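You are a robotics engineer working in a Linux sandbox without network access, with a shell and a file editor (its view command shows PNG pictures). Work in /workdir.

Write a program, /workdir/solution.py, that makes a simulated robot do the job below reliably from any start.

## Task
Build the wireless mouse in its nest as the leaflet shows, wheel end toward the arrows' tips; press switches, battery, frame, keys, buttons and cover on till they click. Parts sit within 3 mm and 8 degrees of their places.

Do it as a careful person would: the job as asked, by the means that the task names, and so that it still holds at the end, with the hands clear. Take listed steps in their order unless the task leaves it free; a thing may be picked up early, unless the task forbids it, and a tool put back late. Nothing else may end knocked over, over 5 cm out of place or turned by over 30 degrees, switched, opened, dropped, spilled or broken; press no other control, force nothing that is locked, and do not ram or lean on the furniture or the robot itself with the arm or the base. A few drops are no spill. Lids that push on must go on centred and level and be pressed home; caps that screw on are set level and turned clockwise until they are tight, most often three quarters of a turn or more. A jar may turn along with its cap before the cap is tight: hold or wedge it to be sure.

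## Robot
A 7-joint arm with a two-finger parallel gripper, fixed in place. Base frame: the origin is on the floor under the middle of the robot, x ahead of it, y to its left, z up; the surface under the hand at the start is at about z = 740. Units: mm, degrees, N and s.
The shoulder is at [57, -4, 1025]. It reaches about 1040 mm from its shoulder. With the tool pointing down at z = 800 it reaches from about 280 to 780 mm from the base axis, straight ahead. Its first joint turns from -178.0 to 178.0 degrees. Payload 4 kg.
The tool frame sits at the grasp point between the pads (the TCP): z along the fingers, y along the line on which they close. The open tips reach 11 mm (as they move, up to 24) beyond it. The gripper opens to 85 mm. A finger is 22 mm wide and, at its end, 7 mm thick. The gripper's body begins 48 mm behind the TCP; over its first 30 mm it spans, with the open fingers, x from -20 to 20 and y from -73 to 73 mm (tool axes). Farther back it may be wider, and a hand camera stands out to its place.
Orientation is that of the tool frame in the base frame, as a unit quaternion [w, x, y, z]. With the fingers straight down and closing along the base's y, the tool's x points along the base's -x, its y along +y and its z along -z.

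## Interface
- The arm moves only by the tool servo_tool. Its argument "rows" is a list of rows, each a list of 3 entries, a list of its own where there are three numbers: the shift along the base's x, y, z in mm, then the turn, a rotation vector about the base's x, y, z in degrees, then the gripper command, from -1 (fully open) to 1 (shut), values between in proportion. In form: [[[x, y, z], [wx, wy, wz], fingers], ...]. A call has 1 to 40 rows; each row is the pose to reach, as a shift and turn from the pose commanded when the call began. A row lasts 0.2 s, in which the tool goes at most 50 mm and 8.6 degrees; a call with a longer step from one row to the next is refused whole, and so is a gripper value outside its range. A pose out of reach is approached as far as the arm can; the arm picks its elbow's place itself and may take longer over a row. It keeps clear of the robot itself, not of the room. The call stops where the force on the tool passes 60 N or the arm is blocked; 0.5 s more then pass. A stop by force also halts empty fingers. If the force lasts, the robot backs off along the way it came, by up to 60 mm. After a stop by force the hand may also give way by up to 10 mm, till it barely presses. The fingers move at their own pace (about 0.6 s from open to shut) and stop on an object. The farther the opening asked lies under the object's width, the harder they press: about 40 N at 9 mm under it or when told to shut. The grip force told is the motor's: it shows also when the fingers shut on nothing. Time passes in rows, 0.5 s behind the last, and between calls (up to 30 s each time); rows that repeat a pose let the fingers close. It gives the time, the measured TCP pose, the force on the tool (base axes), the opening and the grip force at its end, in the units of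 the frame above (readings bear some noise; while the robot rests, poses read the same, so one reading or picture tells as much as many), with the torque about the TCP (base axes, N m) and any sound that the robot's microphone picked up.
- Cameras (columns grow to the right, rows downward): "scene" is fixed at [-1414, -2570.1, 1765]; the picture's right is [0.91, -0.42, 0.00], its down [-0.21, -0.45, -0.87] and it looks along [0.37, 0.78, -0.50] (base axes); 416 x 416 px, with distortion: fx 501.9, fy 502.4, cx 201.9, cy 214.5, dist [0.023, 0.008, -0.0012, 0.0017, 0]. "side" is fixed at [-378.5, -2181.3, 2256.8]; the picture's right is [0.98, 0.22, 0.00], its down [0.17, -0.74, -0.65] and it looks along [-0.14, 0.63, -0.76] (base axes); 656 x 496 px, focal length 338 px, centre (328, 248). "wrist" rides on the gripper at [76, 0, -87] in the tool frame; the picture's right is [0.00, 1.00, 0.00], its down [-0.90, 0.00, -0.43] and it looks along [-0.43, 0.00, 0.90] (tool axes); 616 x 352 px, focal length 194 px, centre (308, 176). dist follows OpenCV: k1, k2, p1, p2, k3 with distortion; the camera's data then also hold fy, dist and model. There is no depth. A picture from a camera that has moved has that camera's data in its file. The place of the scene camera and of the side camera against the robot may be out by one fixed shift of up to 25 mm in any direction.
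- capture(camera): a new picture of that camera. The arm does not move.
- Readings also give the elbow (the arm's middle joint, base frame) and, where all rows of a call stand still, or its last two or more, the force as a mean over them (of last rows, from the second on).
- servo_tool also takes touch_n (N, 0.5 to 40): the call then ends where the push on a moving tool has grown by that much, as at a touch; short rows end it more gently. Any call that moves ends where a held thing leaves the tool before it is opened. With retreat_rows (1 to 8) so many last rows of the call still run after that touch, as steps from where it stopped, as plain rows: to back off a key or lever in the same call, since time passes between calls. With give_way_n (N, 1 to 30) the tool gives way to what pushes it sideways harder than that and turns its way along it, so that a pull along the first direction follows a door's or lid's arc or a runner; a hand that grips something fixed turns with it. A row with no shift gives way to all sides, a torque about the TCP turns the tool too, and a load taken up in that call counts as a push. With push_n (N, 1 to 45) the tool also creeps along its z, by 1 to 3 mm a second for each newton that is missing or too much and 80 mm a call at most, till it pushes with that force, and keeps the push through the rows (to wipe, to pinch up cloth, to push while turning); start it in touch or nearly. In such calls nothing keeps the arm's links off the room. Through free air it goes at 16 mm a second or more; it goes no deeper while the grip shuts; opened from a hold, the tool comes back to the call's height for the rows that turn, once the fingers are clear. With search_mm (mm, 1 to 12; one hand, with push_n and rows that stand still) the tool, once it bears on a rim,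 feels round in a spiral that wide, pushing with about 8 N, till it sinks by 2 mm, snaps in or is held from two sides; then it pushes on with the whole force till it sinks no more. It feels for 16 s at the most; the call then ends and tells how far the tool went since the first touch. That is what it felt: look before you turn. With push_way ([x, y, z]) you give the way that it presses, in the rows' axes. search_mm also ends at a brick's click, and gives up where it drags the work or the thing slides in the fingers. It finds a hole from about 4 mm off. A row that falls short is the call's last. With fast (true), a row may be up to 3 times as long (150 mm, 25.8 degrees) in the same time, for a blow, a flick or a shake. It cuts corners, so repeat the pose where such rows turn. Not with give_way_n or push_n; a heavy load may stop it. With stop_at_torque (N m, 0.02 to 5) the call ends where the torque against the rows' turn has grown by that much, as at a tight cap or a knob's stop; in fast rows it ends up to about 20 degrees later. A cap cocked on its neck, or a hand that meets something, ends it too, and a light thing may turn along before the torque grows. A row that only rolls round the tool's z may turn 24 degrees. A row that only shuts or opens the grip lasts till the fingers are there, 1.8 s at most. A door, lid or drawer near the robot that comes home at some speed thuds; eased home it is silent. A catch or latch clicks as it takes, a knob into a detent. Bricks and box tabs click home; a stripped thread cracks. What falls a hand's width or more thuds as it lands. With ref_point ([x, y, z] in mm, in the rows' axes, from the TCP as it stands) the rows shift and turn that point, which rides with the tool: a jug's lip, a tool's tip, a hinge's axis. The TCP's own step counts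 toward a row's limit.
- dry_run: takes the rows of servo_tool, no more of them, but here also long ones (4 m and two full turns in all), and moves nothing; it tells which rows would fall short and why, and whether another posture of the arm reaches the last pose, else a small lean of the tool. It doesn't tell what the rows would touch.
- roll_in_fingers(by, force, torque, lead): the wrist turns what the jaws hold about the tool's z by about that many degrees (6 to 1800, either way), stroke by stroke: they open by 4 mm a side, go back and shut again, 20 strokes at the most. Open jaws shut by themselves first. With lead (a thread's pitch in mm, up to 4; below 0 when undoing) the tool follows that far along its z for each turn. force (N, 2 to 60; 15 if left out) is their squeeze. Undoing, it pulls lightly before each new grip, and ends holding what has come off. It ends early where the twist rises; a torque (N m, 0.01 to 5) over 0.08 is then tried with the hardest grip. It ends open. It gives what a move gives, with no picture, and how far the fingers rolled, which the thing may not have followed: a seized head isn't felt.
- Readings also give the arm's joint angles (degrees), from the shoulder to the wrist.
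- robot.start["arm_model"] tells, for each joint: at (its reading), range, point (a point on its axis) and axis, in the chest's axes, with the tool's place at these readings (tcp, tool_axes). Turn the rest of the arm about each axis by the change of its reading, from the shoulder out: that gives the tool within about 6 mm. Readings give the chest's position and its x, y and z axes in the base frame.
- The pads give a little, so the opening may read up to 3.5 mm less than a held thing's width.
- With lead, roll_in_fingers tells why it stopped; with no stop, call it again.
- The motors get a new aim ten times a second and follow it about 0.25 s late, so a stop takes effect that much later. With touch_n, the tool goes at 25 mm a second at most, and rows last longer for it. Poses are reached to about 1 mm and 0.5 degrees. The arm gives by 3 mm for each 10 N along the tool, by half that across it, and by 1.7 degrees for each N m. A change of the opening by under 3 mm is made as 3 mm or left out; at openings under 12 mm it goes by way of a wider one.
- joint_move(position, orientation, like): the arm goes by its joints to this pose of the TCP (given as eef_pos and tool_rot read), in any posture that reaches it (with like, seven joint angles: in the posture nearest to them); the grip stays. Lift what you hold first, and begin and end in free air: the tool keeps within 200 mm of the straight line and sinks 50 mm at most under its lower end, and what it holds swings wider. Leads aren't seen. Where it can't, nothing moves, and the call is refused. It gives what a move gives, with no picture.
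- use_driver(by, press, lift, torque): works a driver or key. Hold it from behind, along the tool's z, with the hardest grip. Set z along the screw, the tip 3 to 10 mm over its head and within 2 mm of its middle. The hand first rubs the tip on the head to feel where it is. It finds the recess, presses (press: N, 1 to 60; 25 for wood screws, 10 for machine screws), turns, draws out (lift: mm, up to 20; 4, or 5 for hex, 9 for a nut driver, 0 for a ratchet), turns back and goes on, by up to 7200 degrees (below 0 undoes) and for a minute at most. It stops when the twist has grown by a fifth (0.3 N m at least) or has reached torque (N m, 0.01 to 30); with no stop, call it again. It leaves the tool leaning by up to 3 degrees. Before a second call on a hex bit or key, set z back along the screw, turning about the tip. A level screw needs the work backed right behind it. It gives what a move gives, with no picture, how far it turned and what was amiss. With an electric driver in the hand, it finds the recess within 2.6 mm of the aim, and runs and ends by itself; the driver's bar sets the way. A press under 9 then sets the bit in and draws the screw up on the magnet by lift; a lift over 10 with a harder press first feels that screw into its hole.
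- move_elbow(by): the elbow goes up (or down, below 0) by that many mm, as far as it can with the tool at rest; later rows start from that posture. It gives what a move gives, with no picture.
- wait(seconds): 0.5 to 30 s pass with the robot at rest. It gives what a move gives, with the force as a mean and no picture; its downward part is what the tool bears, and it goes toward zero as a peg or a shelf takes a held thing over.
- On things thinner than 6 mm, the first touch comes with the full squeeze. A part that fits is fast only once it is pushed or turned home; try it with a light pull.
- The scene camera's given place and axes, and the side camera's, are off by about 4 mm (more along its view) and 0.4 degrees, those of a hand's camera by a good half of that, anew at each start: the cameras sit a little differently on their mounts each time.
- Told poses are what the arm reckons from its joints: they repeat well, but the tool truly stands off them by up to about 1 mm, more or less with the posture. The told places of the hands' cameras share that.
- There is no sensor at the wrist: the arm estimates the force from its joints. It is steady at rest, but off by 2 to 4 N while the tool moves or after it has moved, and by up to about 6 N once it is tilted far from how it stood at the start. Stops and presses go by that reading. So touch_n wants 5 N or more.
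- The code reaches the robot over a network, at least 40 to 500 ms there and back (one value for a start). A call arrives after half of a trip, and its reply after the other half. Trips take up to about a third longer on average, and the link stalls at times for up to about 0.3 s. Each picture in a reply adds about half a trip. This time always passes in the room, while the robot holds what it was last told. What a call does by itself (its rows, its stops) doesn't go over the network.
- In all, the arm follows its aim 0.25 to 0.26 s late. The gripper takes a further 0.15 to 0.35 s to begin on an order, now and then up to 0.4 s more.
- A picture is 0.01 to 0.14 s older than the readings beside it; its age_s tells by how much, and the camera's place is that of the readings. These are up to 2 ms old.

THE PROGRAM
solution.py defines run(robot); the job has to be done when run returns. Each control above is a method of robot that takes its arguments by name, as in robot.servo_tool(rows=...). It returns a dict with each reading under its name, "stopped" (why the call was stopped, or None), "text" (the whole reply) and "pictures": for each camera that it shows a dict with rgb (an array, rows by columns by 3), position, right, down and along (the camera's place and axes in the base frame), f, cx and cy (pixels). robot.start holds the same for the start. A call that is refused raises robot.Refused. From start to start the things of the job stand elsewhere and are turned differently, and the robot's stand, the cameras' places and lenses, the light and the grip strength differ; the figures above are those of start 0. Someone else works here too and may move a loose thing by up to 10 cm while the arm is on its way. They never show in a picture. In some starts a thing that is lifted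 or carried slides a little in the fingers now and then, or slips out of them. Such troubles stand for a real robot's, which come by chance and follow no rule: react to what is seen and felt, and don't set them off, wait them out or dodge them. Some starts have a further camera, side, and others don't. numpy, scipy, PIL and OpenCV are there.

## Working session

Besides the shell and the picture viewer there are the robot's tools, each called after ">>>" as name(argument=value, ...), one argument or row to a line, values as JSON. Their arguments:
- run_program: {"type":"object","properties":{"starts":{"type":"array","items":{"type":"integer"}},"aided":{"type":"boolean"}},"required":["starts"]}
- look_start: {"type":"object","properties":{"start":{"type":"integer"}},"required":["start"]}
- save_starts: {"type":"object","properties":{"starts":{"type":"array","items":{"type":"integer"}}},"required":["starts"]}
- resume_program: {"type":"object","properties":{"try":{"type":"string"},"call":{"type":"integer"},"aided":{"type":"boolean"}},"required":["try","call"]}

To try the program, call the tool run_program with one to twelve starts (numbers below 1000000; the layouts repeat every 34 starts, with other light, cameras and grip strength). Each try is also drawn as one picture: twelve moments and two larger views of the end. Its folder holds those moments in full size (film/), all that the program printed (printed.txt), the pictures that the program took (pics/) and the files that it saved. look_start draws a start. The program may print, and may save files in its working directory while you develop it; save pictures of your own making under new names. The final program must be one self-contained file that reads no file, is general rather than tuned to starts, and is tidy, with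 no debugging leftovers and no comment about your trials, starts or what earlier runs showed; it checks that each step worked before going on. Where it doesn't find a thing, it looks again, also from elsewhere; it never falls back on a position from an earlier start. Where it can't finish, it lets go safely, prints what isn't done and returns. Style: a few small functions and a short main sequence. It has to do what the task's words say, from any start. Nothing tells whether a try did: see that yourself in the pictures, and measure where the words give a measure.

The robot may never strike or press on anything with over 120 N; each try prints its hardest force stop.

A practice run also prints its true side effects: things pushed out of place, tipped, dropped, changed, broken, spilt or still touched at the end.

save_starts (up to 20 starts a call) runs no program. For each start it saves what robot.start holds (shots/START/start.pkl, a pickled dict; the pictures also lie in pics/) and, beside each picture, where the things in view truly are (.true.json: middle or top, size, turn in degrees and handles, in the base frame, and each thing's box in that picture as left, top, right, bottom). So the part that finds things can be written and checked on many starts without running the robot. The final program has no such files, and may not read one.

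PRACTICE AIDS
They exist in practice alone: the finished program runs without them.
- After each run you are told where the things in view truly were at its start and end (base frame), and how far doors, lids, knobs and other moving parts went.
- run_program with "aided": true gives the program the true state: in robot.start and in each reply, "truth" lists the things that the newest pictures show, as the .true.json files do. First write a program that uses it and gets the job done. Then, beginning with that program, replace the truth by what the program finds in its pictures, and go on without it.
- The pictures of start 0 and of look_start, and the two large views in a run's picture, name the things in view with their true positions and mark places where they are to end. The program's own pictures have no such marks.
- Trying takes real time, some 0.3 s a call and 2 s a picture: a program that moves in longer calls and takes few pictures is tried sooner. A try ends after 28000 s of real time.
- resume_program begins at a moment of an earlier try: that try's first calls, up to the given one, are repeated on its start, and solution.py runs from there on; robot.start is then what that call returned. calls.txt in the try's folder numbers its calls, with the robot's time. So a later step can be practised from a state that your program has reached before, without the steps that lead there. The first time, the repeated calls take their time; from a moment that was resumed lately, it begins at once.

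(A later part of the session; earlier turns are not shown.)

```bash
cd /workdir; cat src/e_arm.py src/f_bench.py
```

```text
# ---------------------------------------------------------------- the arm

def told_pose(reading):
    pose = shift(*reading["eef_pos"])
    pose[:3, :3] = Rotation.from_quat(np.roll(reading["tool_rot"], -1)).as_matrix()
    return pose


def told_camera(picture):
    pose = shift(*picture["position"])
    pose[:3, :3] = Rotation.from_matrix(np.stack([picture[k] for k in ("right", "down", "along")], 1)).as_matrix()
    return pose


class Arm:
    """Moves the tool by way of (radius, bearing, height, twist, lean) about the first joint, and takes pictures."""

    def __init__(self, robot):
        self.robot, self.reading = robot, robot.start
        model = robot.start["arm_model"]
        joints = np.array(model["point"]) + robot.start["chest position"]
        self.shoulder = np.r_[joints[0, :2], joints[1, 2]]
        self.span = np.linalg.norm(joints[3] - joints[1]) + np.linalg.norm(joints[5] - joints[3])
        self.hand_length = np.linalg.norm(np.subtract(model["tcp"], model["point"][5]))
        self.aim, self.twist, self.fingers = self.tool, 0.0, -1.0
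        self.mount, self.offsets = MOUNT, []
        self.clicks = 0                         # catches heard to snap in, less those heard to pop out
        self.part, self.held = None, None       # what the fingers hold, and its pose in the tool frame

    @property
    def tool(self):
        return told_pose(self.reading)

    @property
    def gap(self):
        return self.reading["finger_gap"]

    def polar(self, pose):
        out = pose[:2, 3] - self.shoulder[:2]
        heading = bearing([-pose[1, 1], pose[0, 1]])
        lean = rotvec(turn(x=180) @ turn(z=-heading) @ pose)
        return np.array([np.linalg.norm(out), bearing(out), pose[2, 3], wrap(heading - bearing(out)), *lean])

    def unpolar(self, radius, angle, z, twist=0.0, *lean):
        return at(*self.shoulder[:2], 0, angle) @ at(radius, 0, z, twist) @ turn(x=180) @ turn(*lean)

    def reaches(self, pose):
        wrist, out = apply(pose, [0, 0, -self.hand_length]) - self.shoulder, pose[:2, 3] - self.shoulder[:2]
        return wrist[:2] @ out > 250 * np.linalg.norm(out) and 290 < np.linalg.norm(wrist) < self.span - 12

    def path(self, poses, pace=45.0):
        """Even steps from the present aim through these poses, each with its twist."""
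        here, steps = self.polar(self.aim), []
        here[3] = self.twist + wrap(here[3] - self.twist)
        for pose in poses:
            there = self.polar(pose)
            if abs(wrap(there[3] - here[3])) < 15:
                there[3] = here[3] + wrap(there[3] - here[3])
            change = there - here
            length = np.linalg.norm([change[0], np.radians(change[1]) * max(here[0], there[0]), change[2]])
            count = int(max(length / pace, np.hypot(change[1] + change[3], np.linalg.norm(change[4:])) / 7.5)) + 1
            steps += [(self.unpolar(*point), point[3]) for point in np.linspace(here, there, count + 1)[1:]]
            here = there
        return steps

    def take_note(self, reading):
        """Keeps a call's reading; tells why the call stopped, if it did."""
        self.reading = reading
        heard = str(reading.get("heard"))
        self.clicks += heard.count("snap") - heard.count("pop")
        if reading["stopped"]:
            self.aim = self.tool
        if self.part and ("left the tool" in str(reading["stopped"]) or self.gap < 2):
            self.part = self.held = None
            raise Slip("it slipped out of the fingers")
        return reading["stopped"]

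    def servo(self, steps, **options):
        """One call along these steps; tells why it stopped, if it did."""
        rows = [[(pose - self.aim)[:3, 3].tolist(), rotvec(pose @ inv(self.aim)).tolist(), self.fingers] for pose, _ in steps]
        try:
            reading = self.robot.servo_tool(rows=rows, **options)
        except self.robot.Refused as refusal:
            raise Trouble(refusal) from None
        self.aim, self.twist = steps[-1]
        stopped = self.take_note(reading)
        miss = np.r_[(self.tool - self.aim)[:3, 3], rotvec(self.tool @ inv(self.aim))]
        if np.linalg.norm(miss) < 3:
            self.aim = nudged(self.aim, 0.25 * miss)
        if (stopped and not options) or (np.linalg.norm(miss) > 3 and not options.get("touch_n") and len(steps) > 3) or extra(self.reading): log("    servo", list(options.values()), miss[:3], (self.reading["stopped"] or "")[:45], self.reading["wrist_force"], self.gap, extra(self.reading) or "")
        return stopped

    def go(self, *poses, pace=45.0):
        """Moves through free air and comes to rest."""
        for way in (poses, poses[-1:]):
            steps = self.path(way, pace)
            for first in range(0, len(steps), 20):
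                some = steps[first:first + 20]
                if self.servo(some + some[-1:] * 2):
                    raise Trouble(self.reading["stopped"])
            if np.linalg.norm((self.tool - poses[-1])[:3, 3]) < 3.5:
                return
            self.aim = self.tool
        raise Trouble("the arm fell short")

    def feel(self, pose, force, pace=1.0):
        """Moves slowly toward the pose; tells whether it met something on the way."""
        pace = max(pace, np.linalg.norm((pose - self.aim)[:3, 3]) / 36)
        steps = self.path([pose], pace)
        return bool(self.servo(steps + steps[-1:] * 2, touch_n=force))

    def land(self, pose):
        """Comes to rest right on the pose: the joints stick, so it may take a few approaches."""
        for _ in range(5):
            self.go(pose, pace=6)
            if apart(self.tool, pose) < 0.35:
                break
            self.go(raised(pose, 4))

    def open(self, gap):
        self.fingers = float(np.clip(1 - gap / 42.5, -1, 1))
        self.servo([(self.aim, self.twist)] * 3)

    def by_joints(self, pose, like):
        """Goes to the pose in the posture nearest to these joint angles; tells whether there was a way."""
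        orientation = np.roll(Rotation.from_matrix(pose[:3, :3]).as_quat(), 1).tolist()
        try:
            reading = self.robot.joint_move(position=pose[:3, 3].tolist(), orientation=orientation, like=like)
        except self.robot.Refused:
            log("    NOTE joint_move refused")
            return False
        self.aim = told_pose(reading)
        if self.take_note(reading):
            raise Trouble(reading["stopped"])
        return True

    def relax(self):
        """Makes the place where the tool is its aim."""
        self.aim = self.tool
        if not self.reading["stopped"]:
            self.by_joints(self.tool, self.reading["joint angles"])

    def swing(self, pose):
        """Goes to a pose well over the table by the joints, ending with the elbow up and the wrist unrolled."""
        _, angle, _, twist, _, lean, _ = self.polar(pose)
        for _ in range(3):
            if self.by_joints(pose, [angle, 35, 0, 105, 0, 45 - 1.9 * lean, twist]):
                self.twist = twist
                return
            self.go(raised(self.aim, 45))
        self.go(pose)

    def unwind(self, height):
        """With the fingers upright: rolls a flipped wrist back, high over the table, or raises a sunken elbow."""
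        joints, (_, angle, z, twist, _, lean, _) = self.reading["joint angles"], self.polar(self.aim)
        if abs(lean) < 20 and abs(joints[4]) > 100:
            self.go(raised(self.aim, max(0, height - 120 - z)), self.unpolar(430, angle, height, twist))
            self.swing(self.unpolar(430, angle, height))
        elif abs(lean) < 20 and abs(joints[2]) > 45:
            self.take_note(self.robot.move_elbow(by=300))

    def view(self, picture=None):
        """A new view. The camera's told pose is finer than the tool's, but has an offset of its own."""
        picture = picture or self.robot.capture(camera="wrist")["pictures"]["wrist"]
        tool = told_camera(picture) @ inv(MOUNT)
        self.offsets.append((tool - self.tool)[:3, 3])
        held = apply(self.held, self.part.shape.corners) if self.part else None
        return View(picture, shift(*-np.median(self.offsets, 0)) @ tool, self.mount, self.gap, held)


# ---------------------------------------------------------------- the bench

CELL = 4
CELLS = np.stack(np.meshgrid(np.arange(-100, 1200, CELL), np.arange(-1000, 1100, CELL), indexing="ij"), -1)
BERTH = 35      # how far the hand keeps from tall things wherever it can


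def cell(layer, points):
    """A map's values at these points."""
    index = np.clip(np.rint((points[..., :2] - CELLS[0, 0]) / CELL).astype(int), 0, np.array(layer.shape) - 1)
    return layer[index[..., 0], index[..., 1]]


def room(blocked):
    """How far each cell is from a blocked one."""
    return CELL * cv2.distanceTransform((~blocked).astype(np.uint8), cv2.DIST_L2, 5)


def large_patches(cells):
    """Those of the cells that lie in a square of them, turned any way, that is wider than the nest."""
    corners = [apply(at(25, 25, 0, angle), level(rect(0, 0, 30, 30), 0))[:, :2] for angle in range(0, 90, 6)]
    squares = [covered((51, 51), [square], 0).astype(np.uint8) for square in corners]
    return np.any([cv2.morphologyEx(cells.astype(np.uint8), cv2.MORPH_OPEN, square) for square in squares], 0)


def spot_nest(view, z):
    """The nest's rough pose, from its two orange arrows on a light plate; None if it doesn't show."""
    red, green, blue = np.moveaxis(view.rgb, -1, 0)
    orange = (red > 1.22 * blue) & (red > 1.12 * green) & (red > 90)
    _, _, stats, middles = cv2.connectedComponentsWithStats(orange.astype(np.uint8))
    arrows = view.ground(middles[1:][stats[1:, 4] >= 3], z)
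    inside = level(list(itertools.product(np.linspace(-44, 44, 5), np.linspace(-70, 70, 7))), 0)
    beside = level([(x, y) for x in range(-60, 61, 20) for y in range(-88, 89, 22) if abs(x) == 60 or abs(y) == 88], 0)
    best, nest = 0.6, None
    for a, b in itertools.permutations(arrows, 2):
        if abs(np.linalg.norm(b - a) - 82) < 6:
            pose = at(*(a + b) / 2, bearing(b - a)) @ shift(y=-30.7)
            light = view.read(view.thing & (view.rgb.min(2) > 80), apply(pose, inside)).mean()
            merit = light * (1 - view.read(view.thing, apply(pose, beside)).mean())
            if merit > best:
                best, nest = merit, pose
    return nest


class Bench:
    """What is known of the table: the nest, where parts were seen, what is bare, and what has been fitted."""

    def __init__(self, arm):
        self.arm, self.table = arm, 740.2
        self.bare = np.zeros(CELLS.shape[:2], bool)
        self.ever_bare = self.bare.copy()
        self.sightings = []     # (middle, size and colour) of things on the mat
        self.left = []          # (part, point) where the hand has put one down or lost one
        self.failed = []        # poses of the tool in which it didn't get hold of a part
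        self.fitted = []        # the steps that are done
        self.headroom, self.away = np.full(self.bare.shape, np.inf), np.zeros(3)
        self.nest, self.reference, self.edges = np.eye(4), None, None

    def look(self):
        """Takes a picture and brings the map and the sightings up to date."""
        view, points = self.arm.view(), self.points()
        shown = view.read(view.open, points) & (view.slant(points) < 1.25)
        bare = ~view.read(view.thing, points)
        self.bare[shown] = bare[shown]
        self.ever_bare |= shown & bare
        nest = [] if self.edges is None else [np.r_[self.edges, apply(self.nest, NEST.corners - [0, 0, 10])]]
        view.loose = view.thing & ~covered(view.thing.shape, map(view.project, nest), 1)
        view.things = [(middle, signs) for middle, signs in view.blobs(self.table + 6) if kinds(signs)]
        crowded = cv2.dilate((view.thing | ~view.open).astype(np.uint8), np.ones((9, 9))) > 0
        self.sightings = [(middle, signs) for middle, signs in self.sightings if view.read(crowded, middle)
                          and all(np.linalg.norm(middle - new) > 15 for new, _ in view.things)] + view.things
        return view

    def points(self):
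        return np.dstack([CELLS, np.full(self.bare.shape, self.table)])

    def find_nest(self, first):
        """Finds the nest in the picture of the start, or else from high over the table."""
        arm, nest = self.arm, None
        if first:
            nest = spot_nest(arm.view(arm.robot.start["pictures"]["wrist"]), self.table + 10)
        else:
            arm.go(raised(arm.aim, max(0, self.table + 150 - arm.aim[2, 3])))
        arm.swing(arm.unpolar(430, 0, self.table + 300))
        for radius, angle in itertools.product((520, 600), (0, 45, -45, 22, -22)):
            if nest is None:
                arm.go(arm.unpolar(radius, angle, self.table + 300))
                nest = spot_nest(arm.view(), self.table + 10)
        if nest is None:
            raise Trouble("the nest wasn't found")
        self.nest = nest

    def survey(self, turned=0):
        """Looks the table over in three arcs, and learns where tall things stand."""
        arm = self.arm
        radius, angle = arm.polar(self.nest)[:2]
        arcs = ((360, 12, (-51, -17, 17, 51)), (490, 12, (50, 25, 0, -25, -50)),
                (np.clip(radius + 50, 580, 660), 22, (-42, -21, 0, 21, 42)))
        for reach, lean, angles in arcs:
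            for side in angles:
                self.look_from(arm.unpolar(reach, angle + side + turned, self.table + 210, 0, 0, lean, 0))
        self.find_leaflets()

    def find_leaflets(self):
        """Takes large patches of the map that were never seen bare for leaflets; finds which way the nest's own one leans."""
        behind = apply(inv(self.nest), self.points())[..., 1] > -100
        self.headroom = room(large_patches(binary_fill_holes(~self.ever_bare & behind)))
        left, right = cell(self.headroom, apply(self.nest, [(-120, 60, 0), (120, 60, 0)]))
        self.away = apply(turn(z=np.clip(bearing([240, right - left]), -15, 15)), self.nest[:3, 1])

    def calibrate(self):
        """Finds how the camera sits on the tool, and the nest's exact pose, from views all round the nest."""
        arm, views = self.arm, []
        for heading, back, height in ((0, 50, 55), (90, 25, 80), (90, 70, 48), (180, 50, 55), (260, 25, 80), (260, 55, 48)):
            self.travel(self.nest @ turn(z=heading) @ hand(-back, 0, height, 0))
            views.append(arm.view())

        def scene(values):
            mount = MOUNT @ shift(*values[6:9]) @ turn(*values[9:])
            return [(view, view.tool @ mount, shape, pose, ()) for view in views
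                    for shape, pose in ((NEST, nudged(self.nest, values)), (view.fingers, view.tool))]

        values, score = align(scene, [20, 20, 0.3, 0.01, 0.01, 20, 5, 5, 8, 1, 1, 1], (12, 9, 7, 5, 3, 2, 1.5, 1.25, 1.25))
        if score < 0.5:
            raise Trouble("the camera couldn't be calibrated on the nest")
        arm.mount, self.nest = MOUNT @ shift(*values[6:9]) @ turn(*values[9:]), nudged(self.nest, values)
        self.table = self.nest[2, 3] - 10
        log("calib", values, score, self.nest[:3, 3])

    def clearances(self, pose, gap=None):
        """How far the hand's balls and the held part are from the leaflets, which lean away by 1 in 2, in this pose."""
        arm = self.arm
        balls, radii = hand_balls(arm.gap if gap is None else gap)
        if arm.part:
            balls, radii = np.r_[balls, [apply(arm.held, arm.part.middle)]], np.r_[radii, arm.part.size.max() / 2]
        balls = apply(pose, balls)
        return cell(self.headroom, balls - 0.5 * (balls[:, 2:] - self.table - 14) * self.away) - 1.12 * radii

    def tightness(self, pose, gap=None):
        """How much the hand, in this pose, lacks of its berth."""
        return np.linalg.norm(np.maximum(BERTH - self.clearances(pose, gap), 0))

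    def allows(self, pose, gap=85, margin=6):
        """Whether the hand, open so wide, can come down to this pose."""
        return all(self.arm.reaches(p) and self.clearances(p, gap).min() > margin for p in (pose, raised(pose, 40)))

    def way_out(self, pose, height):
        """From this pose up to the height, then in small steps to where the hand has its berth."""
        poses = [raised(pose, max(0, height - pose[2, 3]))]
        while self.tightness(poses[-1]) and len(poses) < 15:
            steps = [shift(*apply(turn(z=angle), [8, 0, 2])) @ poses[-1] for angle in range(0, 360, 20)]
            poses.append(min(filter(self.arm.reaches, steps), key=self.tightness, default=poses[-1]))
        return poses

    def way_round(self, start, end):
        """Poses that lead from the start to the end, drawn back from the leaflet as far as need be."""
        arm = self.arm
        margin = min(BERTH, *self.clearances(start), *self.clearances(end)) * 0.75
        for back in (0, 40, 80, 140, 220):
            drawn = [shift(*-back * self.away) @ pose for pose in (start, end)]
            poses = [start, *filter(arm.reaches, drawn if back else []), end]
            if all(self.clearances(pose).min() > max(margin, 0) for pose, _ in arm.path(poses, 20)):
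                return poses
        raise Trouble("there is no clear way")

    def travel(self, goal):
        """Moves to the goal over the things on the table, and slowly where it is near the leaflet."""
        arm = self.arm
        below = tip_depth(arm.gap) + (12 if arm.part else 0)
        height = max(self.table + 48 + below, min(arm.aim[2, 3], goal[2, 3]))
        if self.tightness(arm.aim):
            arm.go(*self.way_out(arm.aim, height), pace=10)
        arm.unwind(self.table + 250)
        end, *way_in = self.way_out(goal, height)[::-1]
        way = self.way_round(raised(arm.aim, max(0, height - arm.aim[2, 3])), end)
        arm.go(*way, *([] if way_in else [goal]), pace=32 if arm.part else 45)
        if way_in:
            arm.go(*way_in, goal, pace=10)

    def look_from(self, pose):
        self.travel(pose)
        return self.look()

    def wide_look_from(self, pose):
        """A view with the fingers out of the way; they open only where there is room for it."""
        if self.arm.gap < 80:
            if self.tightness(self.arm.aim, 85):
                self.travel(pose)
            self.arm.open(85)
        return self.look_from(pose)

    def overview(self):
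        """Two views of the whole nest, always from the same places."""
        return [self.wide_look_from(self.nest @ hand(-44, y, 56, 0)) for y in (-55, 20)]

    def remember(self, views):
        """Keeps what the nest looks like now, and where the edges of the things in it run."""
        self.reference, self.edges = views, np.vstack([apply(pose, shape.points) for shape, pose in self.bodies()])

    def spare_clicks(self):
        """How many clicks more have been heard than the fitted parts account for."""
        return self.arm.clicks - sum(step.press is not None for step in self.fitted)

    def on_nest(self, points):
        return (abs(apply(inv(self.nest), points))[..., :2] < [50, 76]).all(-1)

    def bodies(self, nest=None):
        """The shapes and poses of the nest and of what is fitted in it."""
        nest = self.nest if nest is None else nest
        return [(NEST, nest)] + [(step.part.shape, nest @ step.place) for step in self.fitted]


def kinds(signs):
    return [part for part in PARTS if part.resembles(signs)]
```

```bash
cd /workdir; cat src/g_handle.py
```

```text
# ---------------------------------------------------------------- finding loose parts

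PATIENCE = 3    # after so many failed grasps at one part, another of its kind is preferred


def overlook(bench, point, slant=0):
    """A close view from above a point of the table, or from one side with this slant."""
    outward = bearing(point - bench.arm.shoulder)
    leans, twists = (0, 12, -12, 25, -25, 38, 50), (0, 30, -30, 60, -60)
    for margin, lean, twist, side in itertools.product((20, 8), leans, twists, SIDES):
        tool = hand(0, 0, 0, outward + twist, lean)
        eye = at(*point[:2], bench.table + 160, outward + twist) @ shift(-160 * np.tan(np.radians(lean - 8)), 160 * side * slant)
        tool = shift(*(eye - tool @ MOUNT)[:3, 3]) @ tool
        tool = raised(tool, max(0, bench.table + 62 - tool[2, 3]))
        if bench.allows(tool, margin=margin):
            return bench.wide_look_from(tool)
    raise Trouble("it can't be looked at")


def silhouette(view, part, pose, margin):
    return covered(view.thing.shape, [view.project(apply(pose, part.shape.corners))], margin)


def shows_colour(view, part, pose):
    """Whether a brightly coloured part's own colour, or the wheel's dark tread, shows where it would be in this pose."""
    v, u = np.nonzero(silhouette(view, part, pose, 0) & view.open)
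    if part is WHEEL:
        return np.sum(view.colour[v, u, 1] < 0.7) > 0.2 * len(u)
    return part.signs[0, 3, 1] < 1 or len(u) > 9 and part.resembles(view.signs(u, v, pose[2, 3] + 6))


def stands_alone(view, part, pose):
    """Whether the part, in this pose, makes up most of a blob, or is on its stand."""
    outline = silhouette(view, part, pose, 0) & view.open
    _, labels = cv2.connectedComponents((view.thing & view.open).astype(np.uint8))
    blob = np.isin(labels, labels[outline & view.thing])
    return part.on_stand or (outline & blob).sum() > 0.45 * (outline | blob).sum()


def rock(part, pose, views, weight):
    """The best fit from tilts all about this pose."""
    for _ in range(3):
        guesses = [pose @ shift(*part.middle) @ turn(x, y) @ shift(*-part.middle) for x in (-4, 0, 4) for y in (-7, 0, 7)]
        fits = [fit(part.shape, guess, views, ANYHOW) for guess in guesses]
        pose, score = max(fits, key=lambda found: found[1] * weight(found[0]))
    return pose, score


def search_tilted(bench, part, views, middle, weight=lambda pose: 1):
    """Seeks a part that lies tilted on other things, about this middle; a large one again about the best pose so far."""
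    tilts = np.minimum(20, 900 / part.size[1::-1]) * [(x, y) for x in range(-2, 3) for y in range(-2, 3) if not x * y]
    rests = [part.resting(turn(*tilt) @ rest) for rest in part.rests[:1 if part.size.max() > 100 else None] for tilt in tilts]
    for _ in range(3):
        feet = np.unique(np.maximum(middle[2] - np.arange(0, 8 + part.size[2], 2.5), bench.table))
        points = np.vstack([around(np.r_[middle[:2], z], min(9, 2 + part.size.max() / 4)) for z in feet])
        pose, score = search(part, rests, views, points, ANYHOW, weight)
        if part.large:
            pose, score = rock(part, pose, views, weight)
        if score > 0.42 or not part.large:
            break
        middle = apply(pose, part.middle) + [0, 0, 5]
    return pose, score


def examine(bench, part, point, lost=False):
    """Looks closely for the part about a point of the table; gives its pose and the view, or None.

    It is sought at the blobs that resemble it, then at the point and, if it was lost there, wherever something new lies.
    A second view is taken if the first leaves a doubt, or if the part may have fallen over.
    """
    views, point = [view := overlook(bench, point)], np.r_[point[:2], bench.table]
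    blobs = [middle for middle, signs in view.things if part.resembles(signs) and np.linalg.norm(middle - point) < 50 + 60 * lost]
    blobs.sort(key=lambda middle: np.linalg.norm(middle - point))
    places = [("blob", around(np.r_[middle[:2], bench.table], 14)) for middle in blobs] or [("point", around(point, 14))]
    if lost:
        points = around(point, 90)
        new = cell(bench.ever_bare, points) & view.read(view.loose & part.tints(view), points + [0, 0, 3])
        places.append(("new", points[new]))
    disturbed = part.rests[1:] and any(kind is part and np.linalg.norm(point - left) < 110 for kind, left in bench.left)
    for reason, points in places:
        if not len(points):
            continue
        pose, score = search(part, part.rests[:1], [view], points)
        if score < 0.42 or disturbed or not shows_colour(view, part, pose):
            views = views if views[1:] else [view, overlook(bench, point, 0.55)]
            rests = [rest for rest in part.rests if disturbed or upright(rest) or not part.large]
            pose, score = search(part, rests, views, points)
        if reason == "new" and part.large and score < 0.4 and len(points) > 150:
            leaning = search_tilted(bench, part, views, np.median(points, 0) + [0, 0, 8])
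            pose, score = leaning if leaning[1] > max(score + 0.08, 0.36) else (pose, score)
        twin = {LEFT: RIGHT, RIGHT: LEFT}.get(part)
        rival = search(twin, twin.rests[:1], views, points)[1] - 0.1 * (not upright(pose)) if twin else 0
        least = max(rival, 0.31 if reason == "blob" or part.large else 0.38)
        coloured = any(shows_colour(each, part, pose) for each in views)
        alone = any(stands_alone(each, part, pose) for each in views)
        log("  examine", part.name, reason, len(views), score, coloured, alone, pose[:3, 3], bearing(pose[:, 1]) - 90, pose[2, 2], truth(part, pose))
        if score > least and coloured and (alone or reason != "point") and not bench.on_nest(pose[:3, 3]):
            view.others = view.thing & ~silhouette(view, part, pose, 3)
            return right_way_round(bench, part, pose, view) if part.spot else pose, view
    return None


def changes(bench, view, before):
    """A mask of the largest patch in which the nest looks other than before."""
    pixels = np.indices(view.size).T.reshape(-1, 2)
    points = view.ground(pixels, bench.nest[2, 3] + 4).reshape(*view.thing.shape, 3)
    old, near = before.read(before.colour, points), np.ones((3, 3))
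    change = np.maximum(view.colour - 1.08 * cv2.dilate(old, near), 0.92 * cv2.erode(old, near) - view.colour).max(2)
    dazzled = np.minimum(view.rgb, before.read(before.rgb, points)).min(2) > 205
    changed = cv2.morphologyEx(((change > 0.06) & ~dazzled & view.open).astype(np.uint8), cv2.MORPH_OPEN, np.ones((3, 3)))
    _, labels = cv2.connectedComponents(cv2.dilate(changed, np.ones((7, 7))))
    return (changed > 0) & (labels == np.bincount(labels[(changed > 0) & bench.on_nest(points)], minlength=1).argmax())


def examine_nest(bench, part):
    """Looks for the part where the nest has changed since the last step; gives its pose and a view, or None."""
    views = bench.overview()
    masks = [changes(bench, view, before) for view, before in zip(views, bench.reference)]
    log("  changed", [mask.sum() for mask in masks])
    if min(mask.sum() for mask in masks) < 50:
        return None
    rays = np.array([[view.ground(np.argwhere(mask)[:, ::-1], bench.nest[2, 3] + z).mean(0) for z in range(-7, 50)]
                     for view, mask in zip(views, masks)])
    middle = rays[:, np.linalg.norm(rays[0] - rays[1], axis=1).argmin()].mean(0)
    for view, mask in zip(views, masks):
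        view.open &= cv2.dilate(mask.astype(np.uint8), np.ones((int(part.size.max() / 2) + 3,) * 2)) > 0
        view.others = np.zeros_like(mask)

    def overlap(pose):
        outlines = np.array([silhouette(view, part, pose, 0) & view.open for view in views])
        return (outlines & masks).sum() / (outlines | masks).sum()

    pose, score = search_tilted(bench, part, views, middle, overlap)
    log("  on nest", score, overlap(pose), apply(inv(bench.nest), middle), apply(inv(bench.nest) @ pose, part.middle), bearing(pose[:, 1]) - 90, pose[2, :3], truth(part, pose))
    return (pose, views[0]) if score > 0.3 and overlap(pose) > 0.22 else None


def finds(bench, part, near):
    """Looks for a loose part where it was left, then from the nest outward; surveys the table again if need be."""
    if near is not None:
        yield examine(bench, part, near, lost=True)
    for turned in (6, -6, None):
        tried = []
        while points := [middle for middle, signs in bench.sightings if part.resembles(signs)
                         and all(np.linalg.norm(middle - old) > 20 for old in tried)]:
            tried.append(min(points, key=lambda point: np.linalg.norm(point - bench.nest[:3, 3])))
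            yield examine(bench, part, tried[-1])
        if turned is not None:
            log("  NOTE survey")
            bench.survey(turned)
    for point in [point for kind, point in bench.left if kind is part][::-1]:
        yield examine(bench, part, point, lost=True)


def locate(bench, part, near):
    """A loose part's pose and a view of it; one that the hand has failed at again and again comes last."""
    doubtful = []
    for pose, view in filter(None, finds(bench, part, near)):
        if sum(apart(pose, tool) < 15 + part.size.max() / 2 for tool in bench.failed) < PATIENCE:
            return pose, view
        doubtful.append((pose, view))
    if not doubtful:
        raise Missing(f"no {part.name} is to be seen")
    del bench.failed[:-2]
    return doubtful[-1]


def whiteness(view, part, pose):
    """How much the middle of the part's top stands out white."""
    points = np.array([[(x, s * part.spot[0], part.size[2] + 0.2) for s in (-1, 0, 1)] for x in np.linspace(-1, 1, 5)])
    if (view.camera - pose)[:3, 3] @ pose[:3, 2] < part.size[2] + 10:
        return 0.0
    pale = cv2.remap(view.colour.min(2), view.project(apply(pose, points)).astype(np.float32), None, cv2.INTER_LINEAR)
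    return np.mean(pale[:, 1] - pale[:, ::2].max(1))


def right_way_round(bench, part, pose, view):
    """Finds the face of a box that has the white spot, from the sides too; if none shows it, it is underneath."""
    ways = [pose @ shift(*part.middle) @ turn(*angles) @ shift(*-part.middle) for angles in [(), *part.spot[1]]]
    white = np.array([whiteness(view, part, way) for way in ways])
    for k in np.argsort(-white):
        tools = [hand(*apply(pose, part.middle)[:2], bench.table + 55, bearing(ways[k][:3, 2]) + off) for off in (0, 40, -40)]
        tool = next((tool for tool in tools if bench.allows(tool, margin=20)), None)
        if white.max() < 0.15 and abs(ways[k][2, 2]) < 0.5 and tool is not None:
            view = bench.look_from(tool)
            white[k] = whiteness(view, part, fit(part.shape, ways[k], [view], ON_TABLE)[0])
    log("  white", white)
    return ways[np.argmax(white + [0.15 * (way[2, 2] < -0.5) for way in ways])]


# ---------------------------------------------------------------- taking parts and putting them down

TIPPED, ROLLED = 68, 80     # the greatest leans at which the hand puts a small and a large part down


class Grasp:
    """A hold on a part that lies in this pose: the fingers come to it askew and rolled by some degrees, open by some play."""

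    def __init__(self, part, pose, hold, skew, roll, play):
        self.part, self.pose, self.hold, self.skew, self.roll, self.play = part, pose, hold, skew, roll, play
        self.gap = min(85, hold[1] + play + min(24, part.size.max()) * np.sin(np.radians(abs(skew))))
        self.risk = abs(skew) * (1 + hold[1] / 10) + roll ** 2 * hold[1] / 25 - play

    def tool(self, pose):
        tips = nudged(pose @ self.hold[0], [0, 0, 0, 0, 0, self.skew])
        rise = (self.gap / 2 + 4) * np.sin(np.radians(abs(self.roll)))
        return nudged(tips, [0, 0, rise, *self.roll * np.cross(tips[:3, 1], [0, 0, 1])]) @ shift(z=-tip_depth(self.hold[1]))

    def crowding(self, bench, view):
        """How many points of the fingers would come down on other things, and of the mouse would be in their way."""
        tool, tip = self.tool(self.pose), tip_depth(self.gap)
        soles = apply(tool, [(x, s * (self.gap / 2 + out), tip - back) for x in (-11, -5, 0, 5, 11)
                             for s in SIDES for out, back in ((1, 0), (4, 0), (8, 0), (8, 8), (14, 11))])
        low = soles[:, 2] < bench.table + 12
        soles[:, 2] = bench.table + 3
        x, y, z = apply(inv(tool), bench.edges).T
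        swept = (abs(x) < 11) & (abs(y) > self.hold[1] / 2) & (abs(y) < self.gap / 2 + np.where(z < tip - 8, 15, 7.5))
        return view.read(view.others, soles)[low].sum() + 10 * np.sum(swept & (z < tip_depth(self.hold[1]))) ** 0.5

    def snags(self, bench, view):
        """The crowding, and more if this grasp has failed before."""
        tool = self.tool(self.pose)
        failures = sum(np.linalg.norm((tool - old)[:3] * [12, 12, 12, 1]) < 4 for old in bench.failed)
        return self.crowding(bench, view) + 8 * failures

    def effort(self, bench, view):
        tool = self.tool(self.pose)
        _, _, _, twist, _, lean, _ = bench.arm.polar(tool)
        return self.risk + 5 * self.snags(bench, view) + abs(lean) / 3 + abs(twist) / 30 + bench.tightness(tool, self.gap) / 4


def easiest(bench, view, part, pose, holds, skews=(0,), rolls=(0,)):
    """The easiest way to take a part by one of these holds, or None if the arm can take none."""
    grasps = [Grasp(part, pose, *way) for way in itertools.product(holds, skews, rolls, (12, 8, 5))]
    best, least = None, np.inf
    for grasp in sorted(grasps, key=lambda grasp: grasp.risk):
        if grasp.risk < least and bench.allows(grasp.tool(pose), min(85, grasp.gap + 8)):
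            if (effort := grasp.effort(bench, view)) < least:
                best, least = grasp, effort
    return best


def take(bench, grasp, above):
    """Looks at the part once more from just over it, then grips and lifts it."""
    if not grasp:
        raise Trouble("it is out of reach")
    arm, part, pose, width = bench.arm, grasp.part, grasp.pose, grasp.hold[1]
    log("  grasp skew", grasp.skew, "roll", grasp.roll, "play", grasp.play, "crowd", grasp.crowding(bench, above), arm.polar(grasp.tool(pose))[[0, 3, 5]], width)
    bench.failed.append(grasp.tool(pose))
    arm.open(grasp.gap)
    view = bench.look_from(raised(grasp.tool(pose), 26))
    seen, score = fit(part.shape, pose, [view], ON_TABLE)
    if score < 0.35 or apart(seen, pose) > 3:
        raise Trouble("it has been moved")
    pose, _ = fit(part.shape, pose, [above, view], [3, 3, 0.5, 0.01, 0.01, 8], reaches=(2, 1.5, 1.25))
    goal = grasp.tool(pose)
    arm.feel(goal, 7, pace=3)
    if arm.tool[2, 3] - goal[2, 3] > 1.6:
        raise Trouble("the fingers met something")
    if width > 20:
        arm.open(width - 6)
    if arm.gap > width - 4:
        arm.open(0)
    miss = (inv(arm.tool) @ goal)[:3, 3]
    log("  grip t", arm.reading["clock"], arm.gap, width, miss, "hover", score, (seen - pose)[:3, 3])
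    if not width - 4 < arm.gap < width + 2.5:
        raise Trouble("the fingers missed it")
    bench.failed.pop()
    bench.sightings = [(middle, signs) for middle, signs in bench.sightings if np.linalg.norm((middle - pose[:3, 3])[:2]) > 16]
    arm.part, arm.held = part, shift(miss[0], 0, miss[2] + tip_depth(width)) @ inv(grasp.hold[0])
    arm.go(raised(goal, 22), pace=8)


def look_at_held(bench):
    """A view, with the held part's pose in the fingers brought up to date; it must not have slid far."""
    arm, view = bench.arm, bench.look()
    pose = view.tool @ arm.held
    spread = [2, 0.3, 1 if arm.part in (LEFT, RIGHT) else 0.1, 0.3, 0.3, 2]
    seen, score = fit(arm.part.shape, pose, [view], spread, axes=view.tool)
    tilted, other = max((fit(arm.part.shape, view.tool @ shift(z=21) @ turn(y=12 * s) @ shift(z=-20) @ arm.held, [view],
                             [3, 0.3, 3, 0.3, 8, 2], axes=view.tool) for s in SIDES), key=lambda found: found[1])
    new = inv(view.tool) @ seen
    log("  held", (new - arm.held)[:3, 3], rotvec(new @ inv(arm.held)), score, "slid", rotvec(inv(view.tool) @ tilted @ inv(arm.held))[1], other, truth(arm.part, seen))
    if score < 0.3 or apart(seen, pose) > 2.2 or (other > score + 0.2 and np.linalg.norm(rotvec(inv(seen) @ tilted)) > 7):
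        raise Trouble("it has slid in the fingers")
    arm.held = new
    return view


def let_go(arm, gap):
    arm.part = arm.held = None
    arm.open(gap)


def free_spot(bench, lean):
    """The tool's pose for putting the held part down with this lean, where the table is bare under the whole hand,
    and the point at which the part will come to rest.
    """
    arm, part, space = bench.arm, bench.arm.part, room(~bench.bare)
    spots = bench.points()[::4, ::4][(space > part.size.max() / 2 + 26)[::4, ::4] & (bench.headroom > 130)[::4, ::4]]
    spots = spots[abs(np.linalg.norm(spots[:, :2] - arm.shoulder[:2], axis=1) - 505) < 165]
    spots = spots[np.argsort(np.linalg.norm(spots - (arm.aim + bench.nest)[:3, 3] / 2, axis=1))]
    middles, radii = hand_balls(min(85, arm.gap + 40))
    for twists in ((0, 25, -25), (55, -55, 85, -85)):
        for spot, twist in itertools.product(spots, twists):
            heading = bearing(spot - arm.shoulder) + twist
            tool = hand(0, 0, 0, heading, lean)
            corners = apply(tool @ arm.held, part.shape.corners)
            fall = apply(turn(z=heading), [-0.3 * np.ptp(corners[:, 2]) * (lean > TIPPED), 0, 0])
            tool = shift(*spot - fall - np.r_[corners.mean(0)[:2], corners[:, 2].min()]) @ tool
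            balls = apply(tool, middles)
            if (bench.allows(tool) and bench.allows(raised(tool, 65)) and (lean <= TIPPED or bench.allows(tool @ shift(z=-45)))
                    and np.all((cell(space, balls) > radii) | (balls[:, 2] - radii > bench.table + 22))):
                log("  spot", spot, twist, lean)
                return tool, spot
    raise Trouble("there is no free spot to put it")


def set_down(bench, lean):
    """Puts the held part on a free spot, with the fingers leaning that much, and notes where it is."""
    arm, (tool, spot) = bench.arm, free_spot(bench, lean)
    radius, angle = arm.polar(tool)[:2]
    upright_over, leaning_over = arm.unpolar(min(radius - 30, 640), angle, bench.table + 130), raised(tool, 105)
    if lean > 25:
        bench.travel(upright_over)
        arm.swing(leaning_over)
    bench.travel(raised(tool, 25))
    if not arm.feel(raised(tool, 4), 5, pace=4):
        arm.feel(raised(tool, -4), 5)
    bench.left.append((arm.part, spot))
    let_go(arm, arm.gap + 12)
    arm.go(arm.aim @ shift(z=-45) if lean > TIPPED else raised(arm.aim, 15), pace=8)
    if lean > 25:
        arm.go(raised(arm.aim, (leaning_over - arm.aim)[2, 3]))
        arm.swing(upright_over)


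# ---------------------------------------------------------------- standing parts up, and fetching them into reach

def turned_holds(part, holds):
    """These holds, on every side of the part that looks the same."""
    return [(turn(z=angle) @ tips, width) for tips, width in holds for angle in part.turns]


def tipping_holds(part, pose, table):
    """Holds with the pads' corners by which a lying part is tipped over, so that its top comes up."""
    lean = -12 if part is KEY else 0
    corners = apply(pose, part.shape.corners)
    for axis, side in itertools.product((0, 1), SIDES):
        way = side * np.cross(pose[:3, axis], [0, 0, 1])
        if abs(pose[2, axis]) < 0.2 and way @ pose[:3, 2] > -0.1 and (np.ptp(corners @ way) < 30 or part.large):
            face = corners[(part.shape.corners - part.middle)[:, axis] > part.size[axis] / 2 - 0.45].mean(0)
            face -= pose[:3, axis] * part.size[axis] / 2
            for cover in np.arange(4, 0, -0.25):
                corner = np.r_[(face - cover * way)[:2], max(face[2] - cover, table + 0.7 - 21.4 * np.sin(np.radians(lean)))]
                tips = hand(*corner, bearing(way), lean) @ shift(x=10.7)
                if apply(hand(0, 0, 0, 0, TIPPED) @ shift(x=10.7) @ inv(tips), corners)[:, 2].min() < -1.8:
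                    break
            yield inv(pose) @ tips, part.size[axis]


def rolling_holds(part, pose, table):
    """Holds by its sides by which a large part that is upside down is rolled over its lower end."""
    heading = bearing(np.copysign(1, pose[2, 1]) * pose[:3, 1])
    tips, width = next(hold for hold in (part.hold, *part.others) if abs(hold[0][0, 1]) > 0.9 and hold[1] > 20)
    for lean, along in itertools.product((-30, -24), (5, -3, 13)):
        yield inv(pose) @ at(*(pose @ tips)[:2, 3], table + 1.5, heading) @ hand(along, 0, 0, 0, lean) @ shift(x=-10.7), width


def moving_holds(part, pose, steepest):
    """Holds for moving a part as it lies, with the fingers leaning more and more."""
    if pose[2, 2] > 0.85:
        holds = turned_holds(part, [*part.others, part.hold])[::max(1, len(part.turns) // 4)]
    else:
        middle, heights = apply(pose, part.middle), apply(pose, part.shape.corners)[:, 2]
        axes = min((pose @ turn(z=angle) for angle in part.turns), key=lambda turned: abs(turned[2, 0]))
        shallow = heights.max() - (3.8 if part.spot else 7.5)
        depths = {max(heights.min() + 0.8, middle[2] - 5), middle[2] - 1.5, max(middle[2] - 1.5, shallow)}
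        holds = [(inv(pose) @ hand(*middle[:2], z, bearing(axes[:3, axis]) + 90), part.size[axis]) for z in sorted(depths)
                 for axis in range(3) if abs(axes[2, axis]) < max(0.4, abs(axes[2, :3]).min() + 0.1) and part.size[axis] < 70]
    for (tips, width), flip, lean in itertools.product(holds, (0, 180), range(-30, steepest + 1, 10)):
        corner = np.copysign(10.7, lean)
        for along in (-corner * max(1 - abs(lean) / 40, -0.15) + off for off in ([0] if lean else [0, 7, -7])):
            yield tips @ turn(z=flip) @ shift(x=along) @ turn(y=lean) @ shift(x=corner), width


def pick_up(bench, part, hold, near=None):
    """Finds a part, stands it up or fetches it if need be, and takes it by this hold."""
    arm = bench.arm
    for _ in range(5):
        pose, view = locate(bench, part, near)
        roll = pose[2, 2] < -0.7 and part.large
        righting_holds = rolling_holds if roll else tipping_holds
        holds = turned_holds(part, [hold]) if upright(pose) else righting_holds(part, pose, bench.table)
        grasp = direct = easiest(bench, view, part, pose, holds)
        if not direct or direct.snags(bench, view):
            fetch = easiest(bench, view, part, pose, moving_holds(part, pose, 60), range(-24, 25, 6), (-5, -3, 0, 3, 5))
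            if fetch and (not direct or fetch.snags(bench, view) < direct.snags(bench, view)):
                grasp = fetch
        if not grasp:
            bench.failed.extend(PATIENCE * [pose])
        take(bench, grasp, view)
        if grasp is direct and upright(pose):
            arm.held = arm.held @ grasp.hold[0] @ inv(hold[0])
            return look_at_held(bench)
        rise = np.degrees(np.arccos(np.clip(pose[2, 2], -1, 1))) if grasp is direct else 0
        set_down(bench, min(ROLLED if roll else TIPPED, arm.polar(grasp.tool(pose))[5] + rise))
        near = bench.left[-1][1]
    raise Trouble("it couldn't be brought into a position to take it")
```

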